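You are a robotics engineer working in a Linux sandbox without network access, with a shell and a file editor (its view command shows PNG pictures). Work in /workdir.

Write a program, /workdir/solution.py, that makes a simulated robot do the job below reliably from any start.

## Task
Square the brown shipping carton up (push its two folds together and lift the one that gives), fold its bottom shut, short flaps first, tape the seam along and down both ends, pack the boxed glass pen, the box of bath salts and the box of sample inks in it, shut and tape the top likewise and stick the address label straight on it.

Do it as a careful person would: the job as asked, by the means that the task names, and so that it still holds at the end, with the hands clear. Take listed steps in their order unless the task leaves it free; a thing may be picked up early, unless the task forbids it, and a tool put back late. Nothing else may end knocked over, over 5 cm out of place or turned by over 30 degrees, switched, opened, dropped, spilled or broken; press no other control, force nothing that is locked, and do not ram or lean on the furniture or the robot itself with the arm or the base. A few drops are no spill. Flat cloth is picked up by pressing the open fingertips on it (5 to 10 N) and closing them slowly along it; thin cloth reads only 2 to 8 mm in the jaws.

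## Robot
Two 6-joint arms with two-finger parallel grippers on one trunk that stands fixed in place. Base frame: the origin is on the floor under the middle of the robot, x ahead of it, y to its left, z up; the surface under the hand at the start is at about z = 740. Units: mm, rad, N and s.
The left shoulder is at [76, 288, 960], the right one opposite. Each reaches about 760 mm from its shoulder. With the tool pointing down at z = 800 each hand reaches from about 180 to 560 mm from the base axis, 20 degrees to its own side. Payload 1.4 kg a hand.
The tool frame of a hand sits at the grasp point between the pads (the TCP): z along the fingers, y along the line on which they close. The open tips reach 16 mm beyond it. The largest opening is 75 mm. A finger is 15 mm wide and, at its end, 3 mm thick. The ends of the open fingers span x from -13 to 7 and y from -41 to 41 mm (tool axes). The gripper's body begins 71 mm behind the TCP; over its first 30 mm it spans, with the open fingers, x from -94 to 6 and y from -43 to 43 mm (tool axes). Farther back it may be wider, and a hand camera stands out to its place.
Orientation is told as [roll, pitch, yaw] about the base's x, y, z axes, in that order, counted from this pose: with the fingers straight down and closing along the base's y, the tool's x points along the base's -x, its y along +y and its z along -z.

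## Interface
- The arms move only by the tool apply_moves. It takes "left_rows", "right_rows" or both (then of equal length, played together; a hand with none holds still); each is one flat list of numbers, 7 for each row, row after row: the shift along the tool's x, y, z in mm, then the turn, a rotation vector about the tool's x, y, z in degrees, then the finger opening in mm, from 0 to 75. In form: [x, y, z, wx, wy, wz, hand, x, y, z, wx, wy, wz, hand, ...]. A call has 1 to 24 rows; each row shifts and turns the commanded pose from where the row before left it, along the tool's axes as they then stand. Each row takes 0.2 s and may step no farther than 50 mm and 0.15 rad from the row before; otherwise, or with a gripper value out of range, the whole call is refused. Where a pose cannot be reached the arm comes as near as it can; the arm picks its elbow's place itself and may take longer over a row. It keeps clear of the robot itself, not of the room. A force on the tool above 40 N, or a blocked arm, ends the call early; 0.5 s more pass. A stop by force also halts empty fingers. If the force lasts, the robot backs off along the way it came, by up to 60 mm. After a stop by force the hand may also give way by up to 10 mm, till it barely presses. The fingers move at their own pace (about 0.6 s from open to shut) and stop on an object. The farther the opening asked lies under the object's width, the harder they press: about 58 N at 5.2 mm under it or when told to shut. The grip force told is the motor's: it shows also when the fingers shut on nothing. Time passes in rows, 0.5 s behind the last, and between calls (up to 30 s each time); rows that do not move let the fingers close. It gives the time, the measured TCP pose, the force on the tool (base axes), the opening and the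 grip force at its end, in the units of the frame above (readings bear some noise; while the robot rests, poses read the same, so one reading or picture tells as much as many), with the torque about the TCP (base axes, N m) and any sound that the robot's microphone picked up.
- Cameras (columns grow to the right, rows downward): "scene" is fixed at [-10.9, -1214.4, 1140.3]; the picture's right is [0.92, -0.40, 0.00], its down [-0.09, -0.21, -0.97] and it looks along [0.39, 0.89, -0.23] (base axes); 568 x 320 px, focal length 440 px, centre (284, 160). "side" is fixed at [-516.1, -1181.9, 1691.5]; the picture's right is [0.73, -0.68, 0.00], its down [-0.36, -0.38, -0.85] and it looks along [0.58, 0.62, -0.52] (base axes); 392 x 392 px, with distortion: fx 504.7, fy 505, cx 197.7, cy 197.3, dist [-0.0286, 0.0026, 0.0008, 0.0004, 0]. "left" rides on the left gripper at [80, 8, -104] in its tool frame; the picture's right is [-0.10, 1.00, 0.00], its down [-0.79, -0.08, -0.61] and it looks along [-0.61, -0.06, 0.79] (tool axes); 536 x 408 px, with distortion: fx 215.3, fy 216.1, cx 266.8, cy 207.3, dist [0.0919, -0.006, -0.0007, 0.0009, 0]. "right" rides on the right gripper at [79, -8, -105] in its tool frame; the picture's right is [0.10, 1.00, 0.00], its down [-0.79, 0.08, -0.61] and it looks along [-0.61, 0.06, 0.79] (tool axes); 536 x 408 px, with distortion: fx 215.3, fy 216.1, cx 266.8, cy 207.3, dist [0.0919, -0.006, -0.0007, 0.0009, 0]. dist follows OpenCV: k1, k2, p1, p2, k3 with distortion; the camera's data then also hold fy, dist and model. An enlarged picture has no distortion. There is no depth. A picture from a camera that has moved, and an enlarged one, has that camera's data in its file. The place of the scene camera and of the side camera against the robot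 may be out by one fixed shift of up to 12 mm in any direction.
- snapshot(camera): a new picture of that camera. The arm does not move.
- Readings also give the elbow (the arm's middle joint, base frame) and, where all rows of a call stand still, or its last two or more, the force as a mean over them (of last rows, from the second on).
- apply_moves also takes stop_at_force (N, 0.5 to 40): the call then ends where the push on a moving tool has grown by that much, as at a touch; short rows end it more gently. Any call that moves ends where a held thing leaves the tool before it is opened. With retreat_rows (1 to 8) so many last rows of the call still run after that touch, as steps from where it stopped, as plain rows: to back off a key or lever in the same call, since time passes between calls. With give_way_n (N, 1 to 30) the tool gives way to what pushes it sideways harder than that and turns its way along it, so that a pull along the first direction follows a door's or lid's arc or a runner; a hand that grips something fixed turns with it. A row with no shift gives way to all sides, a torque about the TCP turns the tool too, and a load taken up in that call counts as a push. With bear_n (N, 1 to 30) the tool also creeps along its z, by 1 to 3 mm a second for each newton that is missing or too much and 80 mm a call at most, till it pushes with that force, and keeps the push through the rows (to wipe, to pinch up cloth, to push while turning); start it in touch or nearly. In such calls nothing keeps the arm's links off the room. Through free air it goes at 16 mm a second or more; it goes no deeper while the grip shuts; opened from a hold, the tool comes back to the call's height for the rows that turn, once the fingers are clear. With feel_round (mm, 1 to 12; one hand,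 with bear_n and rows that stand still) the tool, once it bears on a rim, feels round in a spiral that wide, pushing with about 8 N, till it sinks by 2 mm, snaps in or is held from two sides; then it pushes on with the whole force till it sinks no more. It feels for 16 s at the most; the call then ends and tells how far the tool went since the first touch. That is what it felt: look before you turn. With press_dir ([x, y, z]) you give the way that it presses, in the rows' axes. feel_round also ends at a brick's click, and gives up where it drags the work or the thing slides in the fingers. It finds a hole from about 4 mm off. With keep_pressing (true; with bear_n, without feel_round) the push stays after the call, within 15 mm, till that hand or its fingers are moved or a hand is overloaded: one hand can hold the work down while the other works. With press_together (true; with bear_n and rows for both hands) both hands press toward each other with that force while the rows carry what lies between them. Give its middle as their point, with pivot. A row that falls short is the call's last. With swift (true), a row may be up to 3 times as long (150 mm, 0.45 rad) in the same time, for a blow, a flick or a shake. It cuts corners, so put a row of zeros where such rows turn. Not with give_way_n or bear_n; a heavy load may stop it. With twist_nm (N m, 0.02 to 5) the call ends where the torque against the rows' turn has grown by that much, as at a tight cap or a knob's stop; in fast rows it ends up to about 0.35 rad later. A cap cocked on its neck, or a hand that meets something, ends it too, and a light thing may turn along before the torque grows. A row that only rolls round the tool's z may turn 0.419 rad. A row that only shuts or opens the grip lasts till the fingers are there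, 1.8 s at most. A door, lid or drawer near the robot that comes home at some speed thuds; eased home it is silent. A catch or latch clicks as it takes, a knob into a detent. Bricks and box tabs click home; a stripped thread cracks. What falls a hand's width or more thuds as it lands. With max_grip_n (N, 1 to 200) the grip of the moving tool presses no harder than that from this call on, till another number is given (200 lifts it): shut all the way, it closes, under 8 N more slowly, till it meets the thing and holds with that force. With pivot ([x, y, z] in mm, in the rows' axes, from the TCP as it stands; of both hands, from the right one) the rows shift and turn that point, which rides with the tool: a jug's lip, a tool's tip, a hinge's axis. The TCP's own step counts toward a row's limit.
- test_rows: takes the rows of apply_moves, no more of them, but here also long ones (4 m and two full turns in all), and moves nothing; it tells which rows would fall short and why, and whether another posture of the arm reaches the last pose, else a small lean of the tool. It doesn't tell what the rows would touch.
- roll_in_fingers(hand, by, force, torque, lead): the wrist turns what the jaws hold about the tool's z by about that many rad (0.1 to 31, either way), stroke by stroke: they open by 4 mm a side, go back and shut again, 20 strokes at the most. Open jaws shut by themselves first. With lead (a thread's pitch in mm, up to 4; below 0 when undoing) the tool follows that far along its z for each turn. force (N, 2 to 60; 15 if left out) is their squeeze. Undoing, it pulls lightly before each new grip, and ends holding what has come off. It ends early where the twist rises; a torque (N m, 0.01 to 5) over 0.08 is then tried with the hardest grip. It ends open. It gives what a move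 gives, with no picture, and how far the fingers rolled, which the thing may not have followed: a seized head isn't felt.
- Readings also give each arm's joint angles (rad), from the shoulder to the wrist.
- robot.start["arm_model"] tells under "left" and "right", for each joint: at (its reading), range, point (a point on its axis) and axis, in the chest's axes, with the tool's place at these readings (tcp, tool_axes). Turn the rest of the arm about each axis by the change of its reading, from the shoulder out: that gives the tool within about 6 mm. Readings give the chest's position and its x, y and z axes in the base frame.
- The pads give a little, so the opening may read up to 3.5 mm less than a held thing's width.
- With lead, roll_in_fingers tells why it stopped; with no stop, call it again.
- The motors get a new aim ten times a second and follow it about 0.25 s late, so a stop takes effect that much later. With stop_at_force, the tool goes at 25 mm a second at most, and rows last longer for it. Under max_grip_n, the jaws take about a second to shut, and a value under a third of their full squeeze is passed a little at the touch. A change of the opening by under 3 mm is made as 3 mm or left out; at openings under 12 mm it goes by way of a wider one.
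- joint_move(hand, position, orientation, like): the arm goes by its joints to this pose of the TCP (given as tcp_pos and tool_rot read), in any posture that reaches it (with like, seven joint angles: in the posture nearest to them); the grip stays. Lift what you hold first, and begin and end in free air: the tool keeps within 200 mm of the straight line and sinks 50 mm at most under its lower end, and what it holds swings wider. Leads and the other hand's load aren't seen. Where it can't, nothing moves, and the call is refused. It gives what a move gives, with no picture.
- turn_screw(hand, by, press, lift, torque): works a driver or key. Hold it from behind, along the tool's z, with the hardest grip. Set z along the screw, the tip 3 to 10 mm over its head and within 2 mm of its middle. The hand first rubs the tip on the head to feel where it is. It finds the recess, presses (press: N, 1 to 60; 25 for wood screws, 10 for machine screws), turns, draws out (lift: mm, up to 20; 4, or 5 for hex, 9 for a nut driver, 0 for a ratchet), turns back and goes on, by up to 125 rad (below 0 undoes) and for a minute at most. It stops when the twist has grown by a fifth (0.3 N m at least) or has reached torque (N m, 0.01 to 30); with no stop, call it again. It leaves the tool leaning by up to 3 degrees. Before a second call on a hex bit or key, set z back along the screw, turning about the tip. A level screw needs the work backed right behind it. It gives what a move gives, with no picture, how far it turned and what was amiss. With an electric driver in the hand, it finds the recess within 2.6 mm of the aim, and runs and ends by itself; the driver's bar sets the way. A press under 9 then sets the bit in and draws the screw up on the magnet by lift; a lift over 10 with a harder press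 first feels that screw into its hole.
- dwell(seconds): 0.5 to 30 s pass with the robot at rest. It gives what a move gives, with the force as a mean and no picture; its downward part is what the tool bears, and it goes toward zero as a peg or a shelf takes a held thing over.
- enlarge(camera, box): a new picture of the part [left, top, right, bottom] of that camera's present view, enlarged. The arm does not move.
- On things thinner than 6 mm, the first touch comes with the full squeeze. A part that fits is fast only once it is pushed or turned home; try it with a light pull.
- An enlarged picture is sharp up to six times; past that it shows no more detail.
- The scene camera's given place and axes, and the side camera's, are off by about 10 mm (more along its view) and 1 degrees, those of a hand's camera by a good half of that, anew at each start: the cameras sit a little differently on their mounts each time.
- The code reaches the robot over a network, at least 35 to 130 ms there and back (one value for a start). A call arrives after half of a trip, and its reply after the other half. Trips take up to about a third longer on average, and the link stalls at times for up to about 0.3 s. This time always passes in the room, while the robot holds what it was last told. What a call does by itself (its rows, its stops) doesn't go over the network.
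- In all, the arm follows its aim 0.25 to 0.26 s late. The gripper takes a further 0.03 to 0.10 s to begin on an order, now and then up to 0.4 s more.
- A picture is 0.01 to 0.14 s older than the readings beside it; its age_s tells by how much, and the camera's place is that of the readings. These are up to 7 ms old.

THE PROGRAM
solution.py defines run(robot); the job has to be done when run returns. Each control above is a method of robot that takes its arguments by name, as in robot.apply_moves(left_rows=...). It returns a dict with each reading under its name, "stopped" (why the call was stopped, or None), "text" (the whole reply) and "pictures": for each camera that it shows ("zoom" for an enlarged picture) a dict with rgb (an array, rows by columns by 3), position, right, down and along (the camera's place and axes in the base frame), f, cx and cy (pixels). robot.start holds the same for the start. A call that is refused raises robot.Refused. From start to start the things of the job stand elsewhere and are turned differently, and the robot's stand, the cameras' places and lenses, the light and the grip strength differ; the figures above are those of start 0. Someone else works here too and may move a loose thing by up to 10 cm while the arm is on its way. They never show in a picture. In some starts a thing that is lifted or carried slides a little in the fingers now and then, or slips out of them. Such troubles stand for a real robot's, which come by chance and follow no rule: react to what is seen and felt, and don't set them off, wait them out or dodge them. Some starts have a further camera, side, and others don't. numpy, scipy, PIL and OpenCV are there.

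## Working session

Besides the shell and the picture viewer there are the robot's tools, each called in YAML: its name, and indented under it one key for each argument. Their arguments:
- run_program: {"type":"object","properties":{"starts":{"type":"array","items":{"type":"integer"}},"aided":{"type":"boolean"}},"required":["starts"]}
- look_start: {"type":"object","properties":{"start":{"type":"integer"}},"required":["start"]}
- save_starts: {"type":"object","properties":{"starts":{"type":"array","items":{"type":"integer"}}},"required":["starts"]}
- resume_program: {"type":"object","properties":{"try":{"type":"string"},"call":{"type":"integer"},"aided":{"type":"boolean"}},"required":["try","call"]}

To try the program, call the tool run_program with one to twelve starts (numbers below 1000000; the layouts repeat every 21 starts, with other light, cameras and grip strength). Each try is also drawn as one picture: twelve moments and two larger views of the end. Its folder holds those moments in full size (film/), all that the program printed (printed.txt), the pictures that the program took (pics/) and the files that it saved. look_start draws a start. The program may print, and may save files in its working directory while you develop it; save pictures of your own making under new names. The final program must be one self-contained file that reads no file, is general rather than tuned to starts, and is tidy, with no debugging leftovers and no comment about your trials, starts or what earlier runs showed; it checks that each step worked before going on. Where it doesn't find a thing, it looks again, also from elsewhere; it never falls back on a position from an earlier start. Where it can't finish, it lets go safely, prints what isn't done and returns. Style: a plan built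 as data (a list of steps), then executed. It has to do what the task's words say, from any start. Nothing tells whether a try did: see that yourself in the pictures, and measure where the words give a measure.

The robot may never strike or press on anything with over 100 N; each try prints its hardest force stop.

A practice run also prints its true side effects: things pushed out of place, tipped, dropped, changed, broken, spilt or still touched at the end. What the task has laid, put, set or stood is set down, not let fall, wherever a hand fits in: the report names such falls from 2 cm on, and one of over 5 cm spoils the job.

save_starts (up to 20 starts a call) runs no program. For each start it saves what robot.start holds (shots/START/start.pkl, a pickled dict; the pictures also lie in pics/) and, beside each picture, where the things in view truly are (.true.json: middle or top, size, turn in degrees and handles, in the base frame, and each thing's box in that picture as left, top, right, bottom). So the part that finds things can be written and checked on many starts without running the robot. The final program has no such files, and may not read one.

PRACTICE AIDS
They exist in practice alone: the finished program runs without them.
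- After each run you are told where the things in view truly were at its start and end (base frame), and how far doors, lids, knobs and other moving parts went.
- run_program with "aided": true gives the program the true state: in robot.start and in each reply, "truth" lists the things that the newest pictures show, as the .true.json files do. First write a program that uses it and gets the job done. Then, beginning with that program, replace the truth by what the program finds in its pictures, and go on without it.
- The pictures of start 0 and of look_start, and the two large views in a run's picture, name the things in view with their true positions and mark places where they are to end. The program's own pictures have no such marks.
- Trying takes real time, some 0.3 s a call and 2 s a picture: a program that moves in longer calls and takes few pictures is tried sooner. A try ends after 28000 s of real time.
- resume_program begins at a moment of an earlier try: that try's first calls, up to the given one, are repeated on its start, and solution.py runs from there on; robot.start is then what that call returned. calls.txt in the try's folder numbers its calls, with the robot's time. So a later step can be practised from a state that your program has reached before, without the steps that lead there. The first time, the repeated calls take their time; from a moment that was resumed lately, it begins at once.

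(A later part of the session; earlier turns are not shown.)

```bash
cd /workdir && cat src/arm.py src/rig.py
```

```text
# ----------------------------------------------------------------------------------------------------------------------
# The arms
# ----------------------------------------------------------------------------------------------------------------------

HANDS = ("left", "right")
JOINTS = [0, 1, 3, 4, 5, 6]
STIFFNESS = np.array([80.0, 80, 80, 10, 10, 10])                  # N m per rad
FRICTION = np.radians([0.18, 0.65, 0.4, 0.25, 0.45, 0.35])        # how far a moving joint trails its aim
PLAY = np.radians([0.11, 0.045, 0.05, 0.04, 0.03, 0.07])          # how far a link trails its motor
SAG = np.radians([0, 0.045, 0, 0.3, 0.3, 0.3])                    # rad per N m
LINK_MASSES = np.array([1.4, 1.0, 0.45, 0.4, 0.9])
DRIFT = np.array([[4.3, 0, -0.75], [0, -2.0, 0], [0, 0.45, 0]])   # mm by which the tool shifts per degree of the wrist's offsets
ERROR_SPREAD = np.r_[0.5, 0.5, 0.5, 3, 3, 3, 3, 3, 4, 0.3, 0.3, 0.7, 0.7, 0.7, 0.3, 0.3, 0.3]   # joints, base, camera mount
FINGER = np.array([[-37.7, 0, -30], [-25.4, 0, -10], [-12.3, 0, 8], [-4, 0, 16], [6.2, 0.9, 16], [6.6, 2.7, 8],
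                   [6, 6.7, -12], [6.6, 11, -24], [6.6, 16.1, -36], [5.9, 22, -48]])
FINGER_BASES = (np.array([[6.1, 22.6, -56], [6, 24.2, -70], [-25, 24.4, -70]]),
                np.array([[7.9, 22.8, -56], [6.4, 24, -62], [-25, 24, -62]]))
FINGER_BALLS = np.array([[3, 1.5, 12, 4], [-3, 1.5, 12, 4], [1, 2.5, 3, 5], [-10, 2.5, 3, 5], [0, 4, -10, 6],
                         [-18, 4, -10, 6], [-2, 7, -26, 8], [-26, 6, -26, 8], [-6, 11, -42, 12], [-36, 10, -44, 12],
                         [-6, 12, -60, 12], [-32, 12, -60, 12], [-58, 12, -60, 12], [-82, 12, -62, 12]])
PALM_BALLS = np.array([[x, y, -86, 18] for x in (-78, -44, -10) for y in (-27, 0, 27)]
                      + [[-44, 0, -120, 36], [5, 0, -123, 9], [28, 0, -119, 9], [52, 0, -115, 9], [84, 0, -110, 22]])
TIP = np.array([1.0, 0, 16])
TIP_CORNERS = np.vstack([FINGER[2:6], FINGER[4:6] * [1, -1, 1]]) - TIP


def read_pose(reply, name):
    return pose(reply[name + "_tcp_pos"], Rotation.from_euler("xyz", reply[name + "_tool_rot"]).as_matrix() @ DOWN)


class Arm:
    """One arm. Its angles are those of its links; the motors read them with the errors found by calibration."""

    def __init__(self, name, start):
        self.name, self.side = name, 1 if name == "left" else -1
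        model, chest = start["arm_model"][name], pose(start["chest position"], np.array(start["chest axes"]).T)
        tool = np.array(model["tool_axes"])
        low, high = np.array(model["range"])[JOINTS].T
        self.motors = Chain(np.array(model["at"])[JOINTS], apply(chest, np.array(model["point"])[JOINTS]),
                            np.array([chest[:3, :3] @ unit(model["axis"][j]) for j in JOINTS]),
                            chest @ pose(model["tcp"], axes(tool[2], tool[0])), low, high)
        self.mount = pose([79.2, 7.7 * self.side, -104.5], axes([-0.61, -0.06 * self.side, 0.79], [-0.1 * self.side, 1, 0]))
        self.lens, self.grey = Picture(start["pictures"][name]), np.array([128.0, 126, 116])
        self.grip, self.mounted = 75.0, False
        self.unload()
        self.way = np.zeros(6)
        self.errors = np.zeros(len(ERROR_SPREAD))
        self.read(start)
        self.calibrate(self.errors)
        self.resume()

    def read(self, reply):
        self.reading = read_pose(reply, self.name)
        self.angles = np.array(reply[self.name + "_joint angles"])[JOINTS]
        self.force = np.array(reply[self.name + "_contact_force"])
        self.width = reply[self.name + "_grip_width"]

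    def unload(self):
        """The hand holds nothing. A load has balls that fill it, a weight and a middle, in the tool's frame."""
        self.held, self.weight, self.middle = np.zeros((0, 4)), 0.0, np.zeros(3)

    def has_lost_load(self):
        return self.weight > 0 and self.width < 10

    @contextmanager
    def supposing(self, **state):
        """For planning, lets the arm be in another state for a while."""
        before = {name: getattr(self, name) for name in state}
        vars(self).update(state)
        try:
            yield
        finally:
            vars(self).update(before)

    def resume(self):
        """Takes the place where the arm stands as its aim."""
        self.sent, self.goal, self.way = self.reading, self.q, np.zeros(6)
        self.relax()

    def relax(self):
        """Drops the pushes and the corrections that its aim holds."""
        self.lead, self.push, self.thrust = np.zeros(6), np.zeros(6), np.zeros(3)

    def base(self, errors):
        foot = pose(self.motors.points[0])
        return foot @ twist(np.r_[errors[6:11], 0]) @ inv(foot)

    def calibrate(self, errors):
        if hasattr(self, "goal"):
            self.goal = self.links(self.goal - self.offset(self.goal, self.errors), errors)
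        self.errors, m, base = errors, self.motors, self.base(errors)
        offset, margin = np.radians(errors[:6]), np.array([0.1, 0.1, 0.08, 0.05, 0.05, 0.06])
        self.chain = Chain(m.q0, apply(base, m.points), m.spins @ base[:3, :3].T, base @ m.tool,
                           np.maximum(m.low + np.maximum(offset, 0) + margin, [-9, -9, 0.5, -9, -9, -9]), m.high + np.minimum(offset, 0) - margin)
        self.camera = self.mount @ twist(errors[11:])
        p = self.chain.points
        crook = p[2] + 60 * unit(unit(p[2] - p[1]) + np.cross(unit(p[3] - p[2]), self.chain.spins[2]))
        links = [(1, p[1] + s * (p[2] - p[1]), 42) for s in (0, 0.25, 0.5, 0.75, 1)]
        links += [(2, crook + s * (p[3] - crook), 38) for s in np.linspace(0, 1, 6)]
        wrist = p[5] + self.chain.spins[5] * np.dot(p[4] - p[5], self.chain.spins[5])
        links += [(3, p[3], 42), (3, (p[3] + p[4]) / 2, 38), (3, wrist + 58 * unit(p[4] - wrist), 40), (4, wrist, 42)]
        self.link_of = np.array([j for j, _, _ in links])
        self.link_balls = np.array([[*centre, radius] for _, centre, radius in links])

    def drift(self, errors):
        return errors[3:6] @ DRIFT * [1, self.side, 1]

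    def offset(self, q, errors):
        """How far links at these angles stand from what their motors read."""
        jacobian = self.motors.jacobians(q)[1][0] * np.c_[[1, 1, 1, 1300, 1300, 1300]]
        return np.radians(errors[:6]) + np.linalg.solve(jacobian @ jacobian.T + 2500 * np.eye(6), np.r_[self.drift(errors), 0, 0, 0]) @ jacobian

    def links(self, bent, errors):
        q = bent + self.offset(bent, errors)
        for _ in range(2):
            q = 0.25 * q + 0.75 * (bent + self.offset(q, errors))
        return q

    def sag(self, q):
        """How far gravity bends each joint beyond its motor."""
        m = self.motors
        links = m.motions(q)[0]
        p = (links[:, :3, :3] @ m.points[..., None])[..., 0] + links[:, :3, 3]
        spins = (links[:, :3, :3] @ m.spins[..., None])[..., 0]
        middles = np.vstack([(p[1:4] + p[2:5]) / 2, p[5], apply(links[5] @ m.tool, [[-30, 0, -90], self.middle])])
        masses = np.triu(np.ones((6, 6)), -1) * np.r_[LINK_MASSES, self.weight / 9.81]
        moment = masses @ middles - masses.sum(axis=1, keepdims=True) * p
        return SAG * 9.81e-3 * (moment[:, 0] * spins[:, 1] - moment[:, 1] * spins[:, 0])

    @property
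    def bent(self):
        """The links' angles, but for the calibrated offsets."""
        return self.angles + self.sag(self.angles) - PLAY * self.way

    @property
    def q(self):
        return self.links(self.bent, self.errors)

    @property
    def tool(self):
        return self.chain.forward(self.q)

    @property
    def target(self):
        return self.chain.forward(self.goal)

    def aim(self, q):
        """The pose to command so that the links come to these angles."""
        motor = q - self.offset(q, self.errors)
        motor = motor - self.sag(motor) + (FRICTION + PLAY) * self.way + self.lead + self.push
        motor = motor + self.bend_for(q, self.weight * Z, self.middle)
        return self.motors.forward(np.clip(motor, self.motors.low + 0.01, self.motors.high - 0.01))

    def bend_for(self, q, force, at=TIP):
        """How far the joints' aims must lie ahead for a point of the tool to push with this force."""
        tools, jacobians = self.chain.jacobians(q)
        forces = np.broadcast_to(force, (len(tools), 3))
        wrenches = np.hstack([forces, np.cross(tools[:, :3, :3] @ at, forces)])
        return (wrenches[:, None] @ jacobians).reshape(np.shape(q)) * 1e-3 / STIFFNESS

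    def lag(self, at=TIP):
        """How far a point of the tool is from where it is wanted, and the force that would make up for it."""
        error = apply(self.target, at) - apply(self.tool, at)
        bends = self.bend_for(np.tile(self.goal, (3, 1)), np.eye(3), at)
        return error, np.linalg.solve(1e3 * bends * STIFFNESS @ bends.T, error)

    def hand_balls(self, grip=None):
        """The balls that fill the hand, those of the fingertips last."""
        finger = FINGER_BALLS[::-1] + [0, (self.grip if grip is None else grip) / 2, 0, 0]
        return np.vstack([PALM_BALLS, np.stack([finger, finger * [1, -1, 1, 1]], axis=1).reshape(-1, 4)])

    def balls(self, qs, grip=None):
        """Centres and radii of the balls that fill the arm, the hand and what it holds, for rows of angles."""
        links = self.chain.motions(qs)
        hand = moved(self.chain.tool, np.vstack([self.held, self.hand_balls(grip)]))
        frames = links[:, self.link_of]
        arm = (frames[..., :3, :3] @ self.link_balls[:, :3, None])[..., 0] + frames[..., :3, 3]
        tool = hand[:, :3] @ links[:, 5, :3, :3].transpose(0, 2, 1) + links[:, 5, None, :3, 3]
        return np.concatenate([arm, tool], axis=1), np.r_[self.link_balls[:, 3], hand[:, 3]]

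    def commanded_balls(self, qs, grip=None):
        """The balls as the robot's own guard against collisions takes them: by the motors' aims, wider, without the load."""
        if self.weight:
            qs = qs + self.bend_for(qs, self.weight * Z, self.middle)
        centres, radii = self.balls(qs - np.radians(self.errors[:6]), grip)
        links = len(self.link_balls)
        own = np.r_[:links, links + len(self.held):len(radii)]
        return centres[:, own] - self.errors[6:9] - self.drift(self.errors), radii[own] + np.where(own < links, 11, 2)

    def finger_outline(self, opening):
        """The outline of both fingers as the hand's camera sees it, in the tool's frame, dark on its right."""
        outlines = []
        for base, side in zip(FINGER_BASES, (self.side, -self.side)):
            points = (np.vstack([FINGER, base]) + [0, opening / 2, 0]) * [1, side, 1]
            outlines.append(points if side > 0 else points[::-1])
        return outlines

    def find_mount(self, picture):
        """Finds where the camera sits on the hand from the outline of the open fingers."""
        outline = apply(inv(self.mount), np.vstack([chain_of(o) for o in self.finger_outline(self.width)]))
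        darkness, picture.hidden[:] = -picture.rgb.mean(axis=2) / 70, False
        index, part = along(outline, 6)
        way = outline[index, 1] - outline[index, 0]
        points = outline[index, 0] + part[:, None] * way
        normal = (picture.project(points + 0.01 * way) - picture.project(points))[:, ::-1] * [-1, 1]
        normal *= 3 / np.linalg.norm(normal, axis=1, keepdims=True)
        shifts = np.mgrid[-14:14.1:1, -14:14.1:1, -21:21.1:1.5].reshape(3, -1).T
        pixels = picture.project((points - shifts[:, None]).reshape(-1, 3)).reshape(len(shifts), -1, 2)
        soft = cv2.GaussianBlur(darkness, (0, 0), 1)
        contrast = np.clip(sample(soft, pixels + normal) - sample(soft, pixels - normal), -0.5, 0.5).mean(axis=1)
        x = np.r_[shifts[contrast.argmax()], 0, 0, 0]
        for search, scale in ((4, 0.8), (3, 0.5), (2, 0.3)):
            edges = Edges(picture, darkness, apply(inv(twist(x)), outline), search, 0.05, spacing=3)
            x, _ = solve(lambda x: edges.residuals(apply(inv(twist(x)), outline)), x, [6, 6, 8, 0.35, 0.35, 0.35], scale=scale)
        if edges.support(apply(inv(twist(x)), outline)).sum() > 0.65 * edges.expected.sum():
            self.mount, self.mounted = self.mount @ twist(x), True
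            self.calibrate(self.errors)
        return self.mounted

    def own_mask(self, picture):
        """The pixels of the hand's camera that show the hand itself."""
        mask = np.zeros((picture.height, picture.width), np.uint8)
        corners = np.array([[x, y, z] for x in (8, -94) for y in (-46, 46) for z in (-60, -104)])
        for points in self.finger_outline(self.width) + [corners]:
            pixels = picture.project(apply(inv(self.camera), points))
            cv2.fillConvexPoly(mask, cv2.convexHull(pixels.round().astype(np.int32)), 1)
        return cv2.dilate(mask, np.ones((9, 9), np.uint8)) > 0

    def aimed(self, eyes, at, rolls, above):
        """The tool's poses that put its camera at these eyes, with a point so many degrees above the picture's middle."""
        sights = unit(at - eyes)
        rights = unit(np.cross(unit((at - self.chain.points[0]) * [1, 1, 0]) + 0.6 * Z, sights))
        turns = np.stack([rights, np.cross(sights, rights), sights], axis=-1) @ spun(Z, np.radians(rolls)) @ spun(X, -np.radians(above))
        return poses_of(eyes, turns) @ inv(self.camera)

    def follow(self, poses):
        """Joint angles along a row of poses, or None where the arm cannot follow it."""
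        qs, slack = self.chain.inverse(poses)
        return qs if slack.min() > -0.03 and np.abs(np.diff(np.vstack([self.goal, qs]), axis=0)).max() < 0.7 else None
# ----------------------------------------------------------------------------------------------------------------------
# Moving and looking
# ----------------------------------------------------------------------------------------------------------------------

TRUNK = [Box(pose(), [-200, -420, 740], [164, 420, 885]), Box(pose(), [-120, -55, 800], [0, 55, 1800])]
PARKED = {"left": np.array([0.12, -0.3, 1.95, 1.15, 1.57, 0]), "right": np.array([-0.4, -0.2, 1.9, 1.2, 1.57, 0])}
JOINT_WEIGHTS = np.array([1.0, 1, 0.8, 0.5, 0.4, 0.25])
Way = namedtuple("Way", "poses qs picks cost")


def joint_line(a, b, step=0.04):
    return np.linspace(a, b, 2 + int(np.abs(b - a).max() / step))[1:]


def between(ours, theirs):
    """For rows of two sets of balls, how near they come to each other."""
    (a, a_radii), (b, b_radii) = ours, theirs
    squares = (a ** 2).sum(-1)[:, :, None] + (b ** 2).sum(-1)[:, None] - 2 * a @ b.transpose(0, 2, 1)
    return (np.sqrt(np.maximum(squares, 0)) - a_radii[:, None] - b_radii).min(axis=(1, 2))


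class Rig:
    """Both arms, their cameras and the things that they must keep clear of."""

    def __init__(self, robot):
        self.robot = robot
        self.left, self.right = self.arms = [Arm(name, robot.start) for name in HANDS]
        self.obstacles, self.heard = {}, ""
        self.squeeze = 0.0                                        # mm by which plans may cut into their safety margins
< truncated lines 269-347 >
...ngles, together. Tells whether they went all the way."""
        count, pushes = max(len(path) for path in paths.values()), pushes or {}
        rows, states = {arm: [] for arm in paths}, {arm: [] for arm in paths}
        for k in range(count):
            aims = {}
            for arm, path in paths.items():
                q = path[min(k, len(path) - 1)]
                arm.way = np.where(np.abs(q - arm.goal) > 1e-3, np.sign(q - arm.goal), arm.way)
                if arm in pushes:
                    arm.push = pushes[arm][min(k, len(pushes[arm]) - 1)]
                arm.goal, aims[arm] = q, arm.aim(q)
            parts = 1 + int(max(max(np.divide(gap(arm.sent, aims[arm]), (49, 8.4))) for arm in paths))
            for arm in paths:
                start = arm.sent
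                for part in range(parts):
                    aim = blend(start, aims[arm], (part + 1) / parts)
                    step, arm.sent = inv(arm.sent) @ aim, aim
                    rows[arm].append([*step[:3, 3], *np.degrees(logm(step[:3, :3])), arm.grip])
                    states[arm].append((arm.sent, arm.goal, arm.push))
        for done in range(0, len(next(iter(rows.values()))), 24):
            batch = {arm.name + "_rows": np.ravel(rows[arm][done:done + 24]).tolist() for arm in paths}
            reply = self.call("apply_moves", **batch, **options)
            short = dict(re.findall(r"(left|right) hand out of reach\D*(\d+)", reply["text"]))
            if reply["stopped"] or short:
                for arm in paths:
                    if reply["stopped"] or arm.name in short:
                        arm.resume()
                    else:
                        arm.sent, arm.goal, arm.push = states[arm][done + min(map(int, short.values())) - 1]
            if any(arm.has_lost_load() for arm in paths):
                raise Trouble("a hand has lost what it held")
            if reply["stopped"] or short:
                return False
        return True

    def settle(self, *arms, within=2.0, at=TIP, rounds=3):
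        """Corrects the aims until the tools have come to where they are wanted. Tells whether nothing is in their way."""
        def miss(arm):
            return max(np.linalg.norm(apply(arm.tool, at) - apply(arm.target, at)), gap(arm.tool, arm.target)[1] / 0.7)

        for _ in range(rounds):
            before = {arm: (miss(arm), arm.lead) for arm in arms if miss(arm) > within}
            if not before:
                break
            for arm in before:
                error = arm.goal - arm.q
                error[np.abs(error) < 1e-3] = 0
                arm.lead = np.clip(arm.lead + 0.9 * error, -0.35, 0.35)
                arm.way = np.where(error != 0, np.sign(error), arm.way)
            self.play({arm: [arm.goal] for arm in before})
            if any(miss(arm) > max(5, 0.7 * was) for arm, (was, _) in before.items()):
                for arm, (_, lead) in before.items():
                    arm.lead = lead
                return False
        return True

    def fingers(self, openings, **options):
        """Opens or shuts fingers, and waits till they are at rest."""
        for arm, opening in openings.items():
            arm.grip = float(opening)
        for _ in range(3):
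            before = {arm: arm.width for arm in openings}
            self.play({arm: [arm.goal] * 3 for arm in openings}, **options)
            if all(min(abs(arm.width - arm.grip), 4 * abs(arm.width - before[arm])) < 3 for arm in openings):
                break

    def straight(self, goals, thrusts=None, step=25.0, degrees=6.0, rows=1, at=TIP, **options):
        """Moves tools together along straight lines, each to a pose or through a list of poses.

        Thrusts are the forces with which the point "at" of a tool shall push when it gets to these poses."""
        point = {arm: pose(at[arm] if isinstance(at, dict) else at) for arm in goals}
        keys = {arm: np.array([arm.target, *np.reshape(poses, (-1, 4, 4))]) @ point[arm] for arm, poses in goals.items()}
        count = len(next(iter(keys.values()))) - 1
        marks = [k + (part + 1) / parts for k in range(count)
                 for parts in [max(rows, *(len(line(poses[k:k + 2], step, degrees)) for poses in keys.values()))]
                 for part in range(parts)]
        paths, pushes = {}, {}
        for arm, poses in keys.items():
            legs = [int(np.ceil(mark)) - 1 for mark in marks]
            paths[arm] = arm.follow([blend(poses[k], poses[k + 1], mark - k) for k, mark in zip(legs, marks)] @ inv(point[arm]))
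            if paths[arm] is None:
                raise Trouble(f"the {arm.name} arm cannot follow its way")
            forces = np.vstack([arm.thrust, np.broadcast_to((thrusts or {}).get(arm, np.zeros(3)), (count, 3))])
            pushes[arm] = [arm.bend_for(q, forces[k] + (mark - k) * (forces[k + 1] - forces[k]), point[arm][:3, 3])
                           for q, k, mark in zip(paths[arm], legs, marks)]
            arm.thrust = forces[-1]
        if not self.play(paths, pushes, **options):
            raise Trouble("a move has been stopped short")

    def clearance(self, arm, qs, ignore=(), grip=None, other=None, touched=(), thrust=None):
        """For rows of joint angles, how near the arm and its load come to anything.

        The other arm counts where it stands, or at the given angles; ignore names obstacles, "table" or "arm".
        The touched boxes count as well, but not for the fingertips, which push with the given thrust."""
        centres, radii = arm.balls(qs, grip)
        room = np.full(len(centres), 200.0)
        if "table" not in ignore:
            room = np.minimum(room, (centres[..., 2] - radii - TABLE).min(axis=1))
        for box in TRUNK:
            room = np.minimum(room, (box.distance(centres[:, 4:]) - radii[4:]).min(axis=1))
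        if room.min() < 30:
            hand, sizes = arm.commanded_balls(qs, grip)
            room = np.minimum(room, (TRUNK[0].distance(hand[:, len(arm.link_of):]) - sizes[len(arm.link_of):]).min(axis=1) - 3)
        shoulder = np.linalg.norm(centres[:, 15:, None] - centres[:, None, :4], axis=-1) - radii[15:, None] - radii[:4]
        room = np.minimum(room, shoulder.min(axis=(1, 2)) - 10)
        for box in self.besides(*ignore):
            room = np.minimum(room, (box.distance(centres) - radii).min(axis=1))
        for box in touched:
            apart = box.distance(centres[:, :-8]) - radii[:-8]
            room = np.minimum(room, (apart + np.where(radii[:-8] < 8.5, 8, 0)).min(axis=1))
        if "arm" not in ignore:
            partner = self.other(arm)
            room = np.minimum(room, between((centres, radii), partner.balls(partner.goal if other is None else other)) - 8)
            theirs = partner.commanded_balls(partner.goal + partner.push if other is None else other)
            for aims in [qs] if thrust is None else [qs, qs + arm.bend_for(qs, thrust)]:
                room = np.minimum(room, between(arm.commanded_balls(aims, grip), theirs))
        return room

    def plan(self, arm, layers, costs=0.0, links=None, touched=None, others=None, room=5.0, **scene):
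        """Finds the best row of poses, one out of each layer, or None.

        Links tell which choice may follow which (True: only the same one); else any that differs little may. For each
        layer, touched gives boxes that only the fingertips may come near, and others the other arm's angles."""
        layers = np.asarray(layers)
        qs, slack = (a.reshape(layers.shape[:2] + a.shape[1:]) for a in arm.chain.inverse(layers))
        price = np.where(slack > 0, costs + 60 * np.maximum(0.3 - slack, 0) ** 2, np.inf)
        alive, totals, parents = [], None, []
        for k in range(len(layers)):
            here = np.flatnonzero(np.isfinite(price[k]))
            if k and len(here):
                allowed = here[:, None] == alive[-1] if links is True else np.ones((len(here), len(totals)), bool)
                to, of = np.nonzero(allowed if np.ndim(links) < 2 else links[np.ix_(here, alive[-1])])
                steps, ways = np.abs(qs[k, here[to]] - qs[k - 1, alive[-1][of]]), np.full(allowed.shape, np.inf)
                ways[to, of] = np.where(steps.max(axis=1) < 0.9, totals[of] + 6 * (steps ** 2).sum(axis=1), np.inf)
                here, ways = (a[np.isfinite(ways).any(axis=1)] for a in (here, ways))
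            if not len(here):
                return None
            free = self.clearance(arm, qs[k, here], other=None if others is None else others[k],
                                  touched=touched[k] if touched else (), **scene)
            good = free >= room - self.squeeze
            if not good.any():
                return None
            totals = price[k, here[good]] + 0.01 * np.maximum(25 - free[good], 0) ** 2
            if k:
                totals += ways[good].min(axis=1)
                parents.append(ways[good].argmin(axis=1))
            alive.append(here[good])
        picks = [np.argmin(totals)]
        for parent in parents[::-1]:
            picks.insert(0, parent[picks[0]])
        picks = [options[pick] for options, pick in zip(alive, picks)]
        rows = np.arange(len(layers))
        return Way(layers[rows, picks], qs[rows, picks], picks, totals.min())

    def choose(self, arm, ways, costs=0.0, **options):
        """The best of several rows of poses, or None."""
        return self.plan(arm, np.swapaxes(ways, 0, 1), np.divide(costs, len(ways[0])), True, **options)

    def plan_both(self, wishes):
        """Ways for both arms that keep clear of each other, or None. The wishes are the arguments of plan."""
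        best = None
        for leader, follower in (self.arms, self.arms[::-1]):
            one = self.plan(leader, **{**wishes[leader], "ignore": (*wishes[leader].get("ignore", ()), "arm")})
            if one is None:
                return None
            with leader.supposing(grip=wishes[leader]["grip"]):
                two = self.plan(follower, **wishes[follower], others=one.qs)
            if two is not None and (best is None or one.cost + two.cost < sum(way.cost for way in best.values())):
                best = {leader: one, follower: two}
        return best

    def route(self, arm, goal, ignore=(), margin=22.0):
        """A way through free air from where the arm stands to these joint angles, or None."""
        start = arm.goal
        ends = np.array([start, goal])
        near_ends = np.minimum(self.clearance(arm, ends, ignore) - 2, margin)
        weight = JOINT_WEIGHTS

        def free(a, b):
            qs = joint_line(a, b)
            away = np.abs((qs[:, None] - ends) * weight).sum(axis=2)
            return (self.clearance(arm, qs, ignore) >= np.minimum(margin, (near_ends + 40 * away).min(axis=1))).all()

        def grow(tree, towards, reach):
            nodes, parents = tree
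            k = np.argmin((((np.array(nodes) - towards) * weight) ** 2).sum(axis=1))
            distance = np.linalg.norm((towards - nodes[k]) * weight)
            new = nodes[k] + (towards - nodes[k]) * min(1, reach / max(distance, 1e-9))
            if not free(nodes[k], new):
                return None
            nodes.append(new)
            parents.append(k)
            return new

        def branch(tree):
            k, nodes = len(tree[0]) - 1, []
            while k >= 0:
                nodes.append(tree[0][k])
                k = tree[1][k]
            return nodes

        way = [start, goal] if free(start, goal) else None
        trees = [([start], [-1]), ([goal], [-1])]
        for n in range(1500):
            if way:
                break
            towards = start + (goal - start) * self.random.random() + self.random.normal(0, 0.25 + n / 1200, 6) / np.sqrt(weight)
            new = grow(trees[n % 2], np.clip(towards, arm.chain.low, arm.chain.high), self.random.uniform(0.08, 0.5))
            if new is not None and grow(trees[1 - n % 2], new, 9) is not None:
                way = branch(trees[0])[::-1] + branch(trees[1])[1:]
        if not way:
            return None
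        if len(way) > 2:
            way = [start] + [q for a, b in zip(way, way[1:]) for q in joint_line(a, b, 0.2)]
            for _ in range(40):
                i, j = np.sort(self.random.integers(0, len(way), 2))
                if j > i + 1 and free(way[i], way[j]):
                    way = way[:i + 1] + list(joint_line(way[i], way[j], 0.2)) + way[j + 1:]
        return np.array([q for a, b in zip(way, way[1:]) for q in joint_line(a, b, 0.02)])

    def travel(self, arm, goal, ignore=(), pace=1.0):
        """Takes the arm through free air to a pose or to joint angles."""
        if np.ndim(goal) == 2:
            (goal,), (slack,) = arm.chain.inverse(goal)
            if slack < -0.03:
                raise Trouble(f"a pose is out of the {arm.name} arm's reach")
        for _ in range(3):
            way = self.route(arm, goal, ignore)
            if way is None:
                break
            tools = arm.chain.motions(np.vstack([arm.goal, way]))[:, 5] @ arm.chain.tool
            lengths = [max(np.divide(gap(a, b), (38, 6.8))) for a, b in zip(tools, tools[1:])]
            lengths = np.maximum(lengths, np.abs(np.diff(np.vstack([arm.goal, way]), axis=0)).max(axis=1) / 0.16) / pace
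            marks = np.r_[0, np.cumsum(lengths)]
            stops = np.linspace(0, marks[-1], 2 + int(marks[-1]))[1:]
            rows = np.column_stack([np.interp(stops, marks, column) for column in np.vstack([arm.goal, way]).T])
            arm.relax()
            if self.play({arm: rows}):
                return
            self.withdraw(arm)
        raise Trouble(f"the {arm.name} arm finds no free way")

    def park(self, arm):
        """Takes an arm out of the way."""
        if np.abs(arm.goal - PARKED[arm.name]).max() > 0.1:
            self.travel(arm, PARKED[arm.name])

    def gather(self, goals):
        """Takes the arms to their joint angles, first the one that the other leaves more room for."""
        def room(arm):
            return between(arm.balls(joint_line(arm.goal, goals[arm])), self.other(arm).balls(self.other(arm).goal)).min()
        order = sorted(goals, key=room, reverse=True)
        if len(order) > 1 and room(order[0]) < 35:
            self.park(order[1])
        for arm in order:
            self.travel(arm, goals[arm])

    def withdraw(self, arm):
        """Ends all pushing, and backs the hand off from what it may touch."""
        arm.goal = arm.q
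        arm.relax()
        self.play({arm: [arm.goal] * 2})
        if self.clearance(arm, arm.goal)[0] < 20:
            back = -arm.target[:3, 2]
            ways = [line([arm.target, shifted(arm.target, 45 * unit(way))], 15) for way in (back, back + Z, Z, back + 0.3 * Z + arm.side * Y)]
            ways = [qs for qs in map(arm.follow, ways) if qs is not None]
            if ways:
                self.play({arm: max(ways, key=lambda qs: self.clearance(arm, qs).sum())})
```

```bash
cd /workdir && sed -n 22,75p src/rig.py && cat dev/harness.py && tail -22 runs/069*/log.txt | cut -c1-260
```

```text
class Rig:
    """Both arms, their cameras and the things that they must keep clear of."""

    def __init__(self, robot):
        self.robot = robot
        self.left, self.right = self.arms = [Arm(name, robot.start) for name in HANDS]
        self.obstacles, self.heard = {}, ""
        self.squeeze = 0.0                                        # mm by which plans may cut into their safety margins
        self.random = np.random.default_rng(0)

    def other(self, arm):
        return self.right if arm is self.left else self.left

    def besides(self, *names):
        """The boxes of all obstacles but these."""
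        return [box for name, boxes in self.obstacles.items() if name not in names for box in boxes]

    @contextmanager
    def without(self, *names):
        """For planning, lets these obstacles be gone for a while."""
        obstacles, self.obstacles = self.obstacles, {name: boxes for name, boxes in self.obstacles.items() if name not in names}
        try:
            yield
        finally:
            self.obstacles = obstacles

    def call(self, name, **arguments):
        try:
            reply = getattr(self.robot, name)(**arguments)
        except self.robot.Refused as refusal:
            raise Trouble(f"the robot refused {name}: {refusal}") from refusal
        self.heard += " ".join(re.findall(r"heard:.*", reply["text"]))
        if "left_tcp_pos" in reply:
            for arm in self.arms:
                arm.read(reply)
        return reply

    def look(self, arm, at=None, span=None):
        """A picture of the hand's camera, or one enlarged to so many mm around a point."""
        if at is None:
            picture = Picture(self.call("snapshot", camera=arm.name)["pictures"][arm.name])
        else:
            seen = apply(inv(arm.tool @ arm.camera), at)
            (u, v), half = arm.lens.project(seen)[0], np.clip(arm.lens.focal[0] * span / 2 / seen[2], 34, 200)
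            u, v = np.clip(u, 1.3 * half, arm.lens.width - 1.3 * half), np.clip(v, half, arm.lens.height - half)
            box = [int(k) for k in (u - 1.3 * half, v - half, u + 1.3 * half, v + half)]
            picture = Picture(self.call("enlarge", camera=arm.name, box=box)["pictures"]["zoom"])
        return self.placed(arm, picture)

    def watch(self, arm, points, distances, elevations=(35, 80), bearings=(-180, 180)):
        """A picture of these points, from a free posture that shows them well.

        Distances, elevations and bearings are the ranges in which the camera may be, from the points' middle."""
        middle, other = np.mean(points, axis=0), self.other(arm)
# ---- development harness (never part of the final program) ----
import pickle, os, sys, time, traceback, io
np.set_printoptions(suppress=True, linewidth=220, precision=1)
class _P(pickle.Pickler):
    def persistent_id(self, o):
        if isinstance(o, type) and globals().get(o.__name__) is o and o.__module__ == __name__: return ('cls', o.__name__)
        if isinstance(o, Tap): return ('tap', '')
    def reducer_override(self, o):
        c = type(o)
        if globals().get(c.__name__) is c and c.__module__ == __name__ and not isinstance(o, BaseException):
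            d = dict(o.__dict__)
            if c is Picture:
                d = {k: v for k, v in d.items() if k not in ('colour','tint','warmth','likes','brightness')}; d['rgb'] = cv2.imencode('.png', d['rgb'].astype(np.uint8))[1]
            return object.__new__, (c,), d
        return NotImplemented
class _U(pickle.Unpickler):
    def persistent_load(self, p): return globals()[p[1]] if p[0] == 'cls' else globals().get('TAP')
def _fix(self, d):
    self.__dict__.update(d); self.rgb = (self.rgb if self.rgb.ndim == 3 else cv2.imdecode(self.rgb, 1)).astype(np.float32); self.likes = {}
Picture.__setstate__ = _fix
def dump(o, f):
    with open(f, 'wb') as h: _P(h).dump(o)
def load(f):
    with open(f, 'rb') as h: return _U(h).load()
SHORT = lambda n: n.replace('brown shipping carton', 'c').replace(' flap', '').replace('box of ', '').replace('boxed glass ', '').replace(' ', '_')
class Tap:
    def __init__(s, robot):
        s.time = 0; s.robot = robot; s.start = robot.start; s.Refused = robot.Refused; s.n = 0; s.truth = {}; s.log = []; s.see(robot.start); s.verbose = True; s.heard_ = []; s.heard = []
    def see(s, r):
        for t in r.get('truth') or []: s.truth[SHORT(t['name'])] = dict(t, n=s.n)
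    def __getattr__(s, name):
        def f(**kw):
            r = getattr(s.robot, name)(**kw); s.n += 1; s.see(r)
            extra = [l for l in r['text'].split('\n') if l and not l.startswith(('time', 'left_', 'right_', 'chest', 'left joints', 'right joints', 'taken', 'stops so far', 'stopped in')) and 'of its own' not in l]
            s.heard = getattr(s,'heard_',[]); s.heard_ = s.heard = s.heard + [e for e in extra if 'heard' in e]
            s.time = r.get('time', getattr(s, 'time', 0))
            if (extra and not globals().get('DRY')) or r['stopped']: log('  >>', r['stopped'] or '', [e[:200] for e in extra])
            return r
        return f
def log(*a):
    with open('log.txt', 'a') as h: print(TAP.n, f'{TAP.time:.0f}s', *a, file=h)
def hinges():
    t = TAP.truth; g = lambda k: ('%4.0f' % t[k]['now'] + ('' if t[k]['n'] == TAP.n else '?')) if k in t else '   -'
    c = t.get('c', {})
    return 'walls' + g('c_right_wall') + g('c_back_wall') + g('c_left_wall') + ' bot(l,r,f,b)' + ''.join(g(f'c_{k}_bottom') for k in ('left', 'right', 'front', 'back')) + ' top' + ''.join(g(f'c_{k}_top') for k in ('left', 'right', 'front', 'back')) + f" c{c.get('centre')} yaw {c.get('yaw')} tilt {c.get('tilt')}" + ('' if c.get('n') == TAP.n else '?')
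def show(*arms, tag=''):
    for a in arms:
        print(TAP.n, tag, a.name[0], 'tip', apply(a.tool, TIP), 'err', apply(a.tool, TIP) - apply(a.target, TIP), 'dq', np.degrees(a.q - a.goal), 'F', a.force, 'w', a.width)
def scene(name, cam='scene', at=None, span=500):
    p = Picture(TAP.start['pictures'][cam]) if cam in TAP.start.get('pictures', {}) else TAP.cams[cam]
    if at is None: d = TAP.snapshot(camera=cam)['pictures'][cam]
    else:
        c = apply(inv(p.read), at); u, v = p.project(c)[0]; hh = min(p.focal[0] * span / 2 / c[2], p.height / 2); hw = min(hh * p.width / p.height, p.width / 2)
        u = np.clip(u, hw, p.width - hw); v = np.clip(v, hh, p.height - hh)
        d = TAP.enlarge(camera=cam, box=[int(u - hw), int(v - hh), int(u + hw), int(v + hh)])['pictures']['zoom']
    cv2.imwrite(f'v{TAP.n:04d}_{name}.png', d['rgb'][..., ::-1])
def checkpoint(job, name):
    dump(dict(job=job, n=TAP.n, truth=TAP.truth, cams=TAP.cams), f'ck_{TAP.n:04d}_{name}.pkl'); log('CHECKPOINT', name)
def begin(robot, resume=None):
    global TAP
    TAP = Tap(robot)
    if resume:
        import glob
        d = load(sorted(glob.glob('/workdir/runs/' + resume))[-1]); TAP.n = d['n']; TAP.truth = d['truth']; TAP.cams = d['cams']; TAP.see(robot.start)
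        d['job'].rig.heard=''; d['job'].rig.squeeze=0.0
        return d['job']
    TAP.cams = {c: Picture(p) for c, p in robot.start['pictures'].items()}
def draw(im, pic, segs, col, scale=1):
    for a, b in segs:
        P = np.linspace(a, b, 10); P = P[P[:, 2] > 10]
        if len(P) > 1: cv2.polylines(im, [(((pic.project(P) + .5) * scale - .5) * 16).round().astype(np.int32)], False, col, 1, cv2.LINE_AA, 4)
def sheet(tiles, cols, out='/tmp/m.png'):
    h = max(t.shape[0] for t in tiles); w = max(t.shape[1] for t in tiles)
    M = np.zeros((h * ((len(tiles) + cols - 1) // cols), w * cols, 3), np.uint8)
    for k, t in enumerate(tiles): M[k // cols * h:k // cols * h + t.shape[0], k % cols * w:k % cols * w + t.shape[1]] = t
    cv2.imwrite(out, M[..., ::-1])
def truth_carton(t=None, G=np.eye(4)):
    t = t or TAP.truth; parts = {k: v for k, v in t.items() if k.startswith('c_') and 'now' in v}
    newest = max(v.get('n', 0) for v in parts.values()); fresh = {k: v for k, v in parts.items() if v.get('n', 0) == newest}
    ws = [(v.get('n', 0), v['now'] if 'back' not in k else 180 - v['now']) for k, v in parts.items() if k.endswith('wall')]
    c = Carton(np.eye(4), max(ws)[1] if ws else 2.0)
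    for (w, e) in c.flaps:
        k = f"c_{w}_{'top' if e > 0 else 'bottom'}"
        if k in parts: c.flaps[w, e] = parts[k]['now']
    P = c.panels(); A, B = [], []
    for k, v in fresh.items():
        _, w, kind = k.split('_')
        if kind == 'wall': A.append(P[w].frame[:3, 3]); B.append(v['centre'])
        else:
            e = 1 if kind == 'top' else -1
            A += [P[w, e].frame[:3, 3], c.flap(w, e)[:3, 3]]; B += [v['centre'], v['pivot']]
    A, B = np.array(A), np.array(B, float); r = Rotation.align_vectors(B - B.mean(0), A - A.mean(0))[0].as_matrix()
    c.frame = pose(B.mean(0) - r @ A.mean(0), r); c.misfit = np.abs(apply(c.frame, A) - B).max(); c.frame = G @ c.frame
    return c
def describe(c):
    f = c.frame
    return f"at {f[:3,3]} x {f[:3,0].round(2).tolist()} z {f[:3,2].round(2).tolist()} corner {c.corner:.1f} bot(f,r,b,l) {np.array([c.flaps[w,-1] for w in WALLS])} top {np.array([c.flaps[w,1] for w in WALLS])}"
WHY=[False]; _plan=Rig.plan
def _plan_why(self,arm,layers,costs=0.0,links=None,touched=None,others=None,room=5.0,**scene):
    w=_plan(self,arm,layers,costs,links,touched,others,room,**scene)
    if w is None and WHY[0]:
        layers=np.asarray(layers); cs=np.broadcast_to(costs,layers.shape[:2]); out=[]
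        for k,l in enumerate(layers):
            qs,sl=arm.chain.inverse(l); ok=(sl>0)&np.isfinite(cs[k])
            if not ok.any(): out.append(f'{k}:reach({np.degrees(sl[np.isfinite(cs[k])].max()):.0f})'); continue
            kw=dict(other=None if others is None else others[k],touched=touched[k] if touched else (),**scene); f=self.clearance(arm,qs[ok],**kw)
            if f.max()<room:
                q=qs[ok][f.argmax()]; names=[n for n in list(self.obstacles)+['table','arm'] if self.clearance(arm,q,**{**kw,'ignore':(*kw.get('ignore',()),n)})[0]>f.max()+1e-6]
                if self.clearance(arm,q,**{**kw,'touched':()})[0]>f.max()+1e-6: names.append('touched')
                out.append(f'{k}:{f.max():.0f}{names or "body"}')
        (print if WHY[0]=='print' else log)('  no plan',arm.name,len(layers),'layers:',' '.join(out) or 'no chain')
    return w
Rig.plan=_plan_why

_call0=Rig.call; TRACE=[]
def _call_traced(self,name,**k):
    t0=time.time(); r=_call0(self,name,**k)
    if 'TAP' in globals() and not globals().get('DRY'):
        fr=[f.name for f in traceback.extract_stack()[:-1] if f.filename.endswith('solution.py') and f.name not in('play','run','call')]
        with open('trace.txt','a') as h:
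            print(TAP.n,f"{r.get('time',0):.0f}s +{time.time()-t0:.1f}",'>'.join(fr[-3:]),*[f"| {a.name[0]} {apply(a.tool,TIP).round().astype(int)} e{apply(a.tool,TIP)-apply(a.target,TIP)} {gap(a.tool,a.target)[1]:.1f}d L{np.degrees(np.abs(a.lead).max()):.1f} F{a.force.round().astype(int)} w{a.width:.0f}" for a in self.arms if a.name+'_rows' in k or k.get('camera')==a.name],r['stopped'] or '',file=h)
    return r
Rig.call=_call_traced
_look0=Rig.look; LOOKS=[]
def _look_saved(self,arm,*a,**k):
    p=_look0(self,arm,*a,**k)
    if 'TAP' in globals() and not globals().get('DRY'):
        fr=[f.name for f in traceback.extract_stack()[:-1] if f.filename.endswith('solution.py') and f.name not in('run','watch','<listcomp>')]
        p.n=TAP.n; p.tag='>'.join(fr[-3:]); p.truth={k:v for k,v in TAP.truth.items() if v['n']==TAP.n}; os.makedirs('looks',exist_ok=True); a,p.arm=p.arm,p.arm.name; dump(p,f'looks/{TAP.n:04d}.pkl'); p.arm=a; LOOKS.append(TAP.n)
    return p
Rig.look=_look_saved
173 364s   . arrived l[-0.7  0.4 -1.8] r[-0.2  0.3 -0.4] | [415.7, -203.3, -4.5] up0.00 c92.6 [0,0,0,0] [0,0,0,0]
178 367s clamp at [ 416.4 -201.2  818.7] x [-0.08, -1.0, -0.0] z [1.0, -0.08, -0.0] corner 92.4 bot | l on [-2.9  0.3 -0.7] e [-1.1 -3.   3.4] 1.0d F [-0.  8.  4.] | r on [ 0.3  1.2 -1.8] e [1.1 1.8 0.5] 0.5d F [ 0. -8.  1.]
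180 368s 1.25 at [ 416.1 -200.7  820.2] x [-0.07, -1.0, -0.01] z [1.0, -0.07, -0.0] corner 91.9 bo | l on [-2.6  1.4 -0.1] e [-2.1 -1.3  1.1] 0.8d F [-4.  9.  1.] | r on [ 3.   1.9 -3.7] e [ 0.   1.7 -1.8] 0.5d F [ 0. -7. -3.]
182 369s 1.5 at [ 415.6 -200.9  822.1] x [-0.06, -1.0, -0.03] z [1.0, -0.06, -0.0] corner 92.1 bo | l on [-2.7  0.8 -0.5] e [-3.8 -2.1 -0.1] 1.0d F [-4.  8. -0.] | r on [ 9.7  1.8 -3. ] e [ 1.1  1.4 -0.1] 0.7d F [ 0. -7. -2.]
184 370s 1.75 at [ 415.6 -201.   825.1] x [-0.06, -1.0, -0.06] z [1.0, -0.06, -0.0] corner 93.9 bo | l on [-2.3  0.4 -0.6] e [-3.9 -2.4  0.4] 1.0d F [-3. 10.  3.] | r on [14.   1.7 -3.9] e [ 0.1  1.9 -0.8] 0.6d F [ 1. -8. -3.]
186 371s 2 at [ 415.9 -201.1  827.3] x [-0.06, -1.0, -0.07] z [1.0, -0.06, -0.0] corner 95.1 bo | l on [-2.7  0.2 -0.8] e [-3.5 -2.8  0.3] 1.0d F [-2.  8. -0.] | r on [19.4  1.4 -3.8] e [ 0.2  2.2 -0.4] 0.6d F [ 2. -9. -3.]
188 372s 2.25 at [ 417.2 -201.7  834.3] x [-0.07, -0.99, -0.13] z [1.0, -0.07, -0.01] corner 100.8 | l on [-1.3  1.  -1.3] e [-0.7 -3.6  5.7] 2.4d F [-1.  7. -1.] | r on [27.5  1.  -4.2] e [-0.3  3.7  0.5] 1.5d F [-3. -5. -2.]
190 373s 2.5 at [ 417.2 -202.5  839.5] x [-0.09, -0.98, -0.19] z [1.0, -0.09, 0.0] corner 106.3 b | l on [-2.1  1.4 -2.5] e [ 0.7 -5.1 11.1] 3.5d F [ 0.  6. -2.] | r on [37.2  1.4 -2.5] e [-1.3  5.4  1.5] 2.2d F [-1. -6. -2.]
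192 374s 2.75 at [ 417.6 -202.8  843.7] x [-0.1, -0.97, -0.22] z [1.0, -0.1, 0.0] corner 110.5 bot | l on [-2.9  1.2 -4.4] e [ 0.5 -6.5 13.3] 3.6d F [ 2.  5. -5.] | r on [47.8  1.  -3.6] e [-2.8  9.   4.3] 3.0d F [-1. -5. -2.]
194 376s 3 at [ 415.2 -203.6  844.7] x [-0.11, -0.96, -0.24] z [0.99, -0.12, -0.0] corner 113.6 | l on [-4.4  1.7 -5.4] e [-0.1 -7.2 10.3] 3.0d F [ 0.  5. -2.] | r on [57.5  0.5  1.3] e [-2.4 11.9  5.4] 3.6d F [ 1. -8. -2.]
196 377s 3.25 at [ 415.  -203.9  847.6] x [-0.11, -0.96, -0.27] z [0.99, -0.12, -0.0] corner 116.2 | l on [-6.6  1.7 -6.1] e [-0.3 -8.3 13.2] 3.9d F [ 1.  5. -3.] | r on [64.8  0.7 -1. ] e [-5.5 14.3  6. ] 4.4d F [-2. -4. -2.]
198 378s 3.5 at [ 413.5 -204.8  849. ] x [-0.12, -0.95, -0.28] z [0.99, -0.12, -0.0] corner 118.0 | l on [-6.7  2.2 -8.5] e [-3.2 -9.2 10.8] 3.4d F [-1.  4. -1.] | r on [73.8 -0.2  1.5] e [-4.7 17.   8.1] 4.8d F [-1. -2. -1.]
200 379s 3.75 at [ 412.  -205.8  850.5] x [-0.11, -0.95, -0.29] z [0.99, -0.11, 0.0] corner 118.3  | l on [-8.2  2.4 -8.7] e [ -5.1 -10.6   9.7] 3.5d F [ 1.  3. -4.] | r on [80.2 -0.8  1.9] e [-5.5 17.2  8.6] 4.9d F [-0. -3. -1.]
202 380s 4 at [ 408.7 -210.4  846.1] x [-0.09, -0.97, -0.24] z [1.0, -0.09, -0.0] corner 110.5  | l on [-22.4   1.8  -9.2] e [-11.1 -13.5   8.9] 4.1d F [ 2.  1. -4.] | r on [ 90.1 -19.7   3.6] e [-4.3 23.3 12.3] 6.4d F [-1. -2.  0.]
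204 381s 4.25 at [ 407.3 -217.3  818.7] x [-0.07, -1.0, 0.0] z [1.0, -0.07, -0.0] corner 92.5 bot( | l on [-84.8   2.7  -7.9] e [-11.8 -15.3  12.1] 4.8d F [ 0.  2. -3.] | r on [ 91.6 -38.5   2.4] e [-5.5 25.5 11.3] 7.1d F [-1. -0. -2.]
206 382s 4.5 at [ 407.3 -217.3  818.7] x [-0.07, -1.0, 0.0] z [1.0, -0.07, -0.0] corner 92.5 bot( | l on [-90.1   1.9  -9.1] e [-12.4 -16.2  13.5] 5.1d F [-1.  0. -2.] | r on [ 96.1 -39.5   3.1] e [-5.3 26.1 11.6] 7.0d F [ 0. -0. -2.]
208 384s 4.75 at [ 407.3 -217.3  818.7] x [-0.07, -1.0, 0.0] z [1.0, -0.07, -0.0] corner 92.5 bot( | l on [-93.4   1.7  -9.7] e [-12.3 -16.6  13. ] 5.3d F [-2. -0. -3.] | r on [100.9 -39.9   3.3] e [-5.8 26.4 12.2] 6.9d F [-3.  2. -2.]
210 385s 5 at [ 407.3 -217.3  818.7] x [-0.07, -1.0, 0.0] z [1.0, -0.07, -0.0] corner 92.5 bot( | l on [-97.2   2.8 -10.9] e [-12.8 -15.8  12.8] 4.7d F [ 1. -2. -1.] | r on [104.3 -39.6   4.6] e [-5.1 25.8 11.4] 6.8d F [-0. -1. -3.]
```

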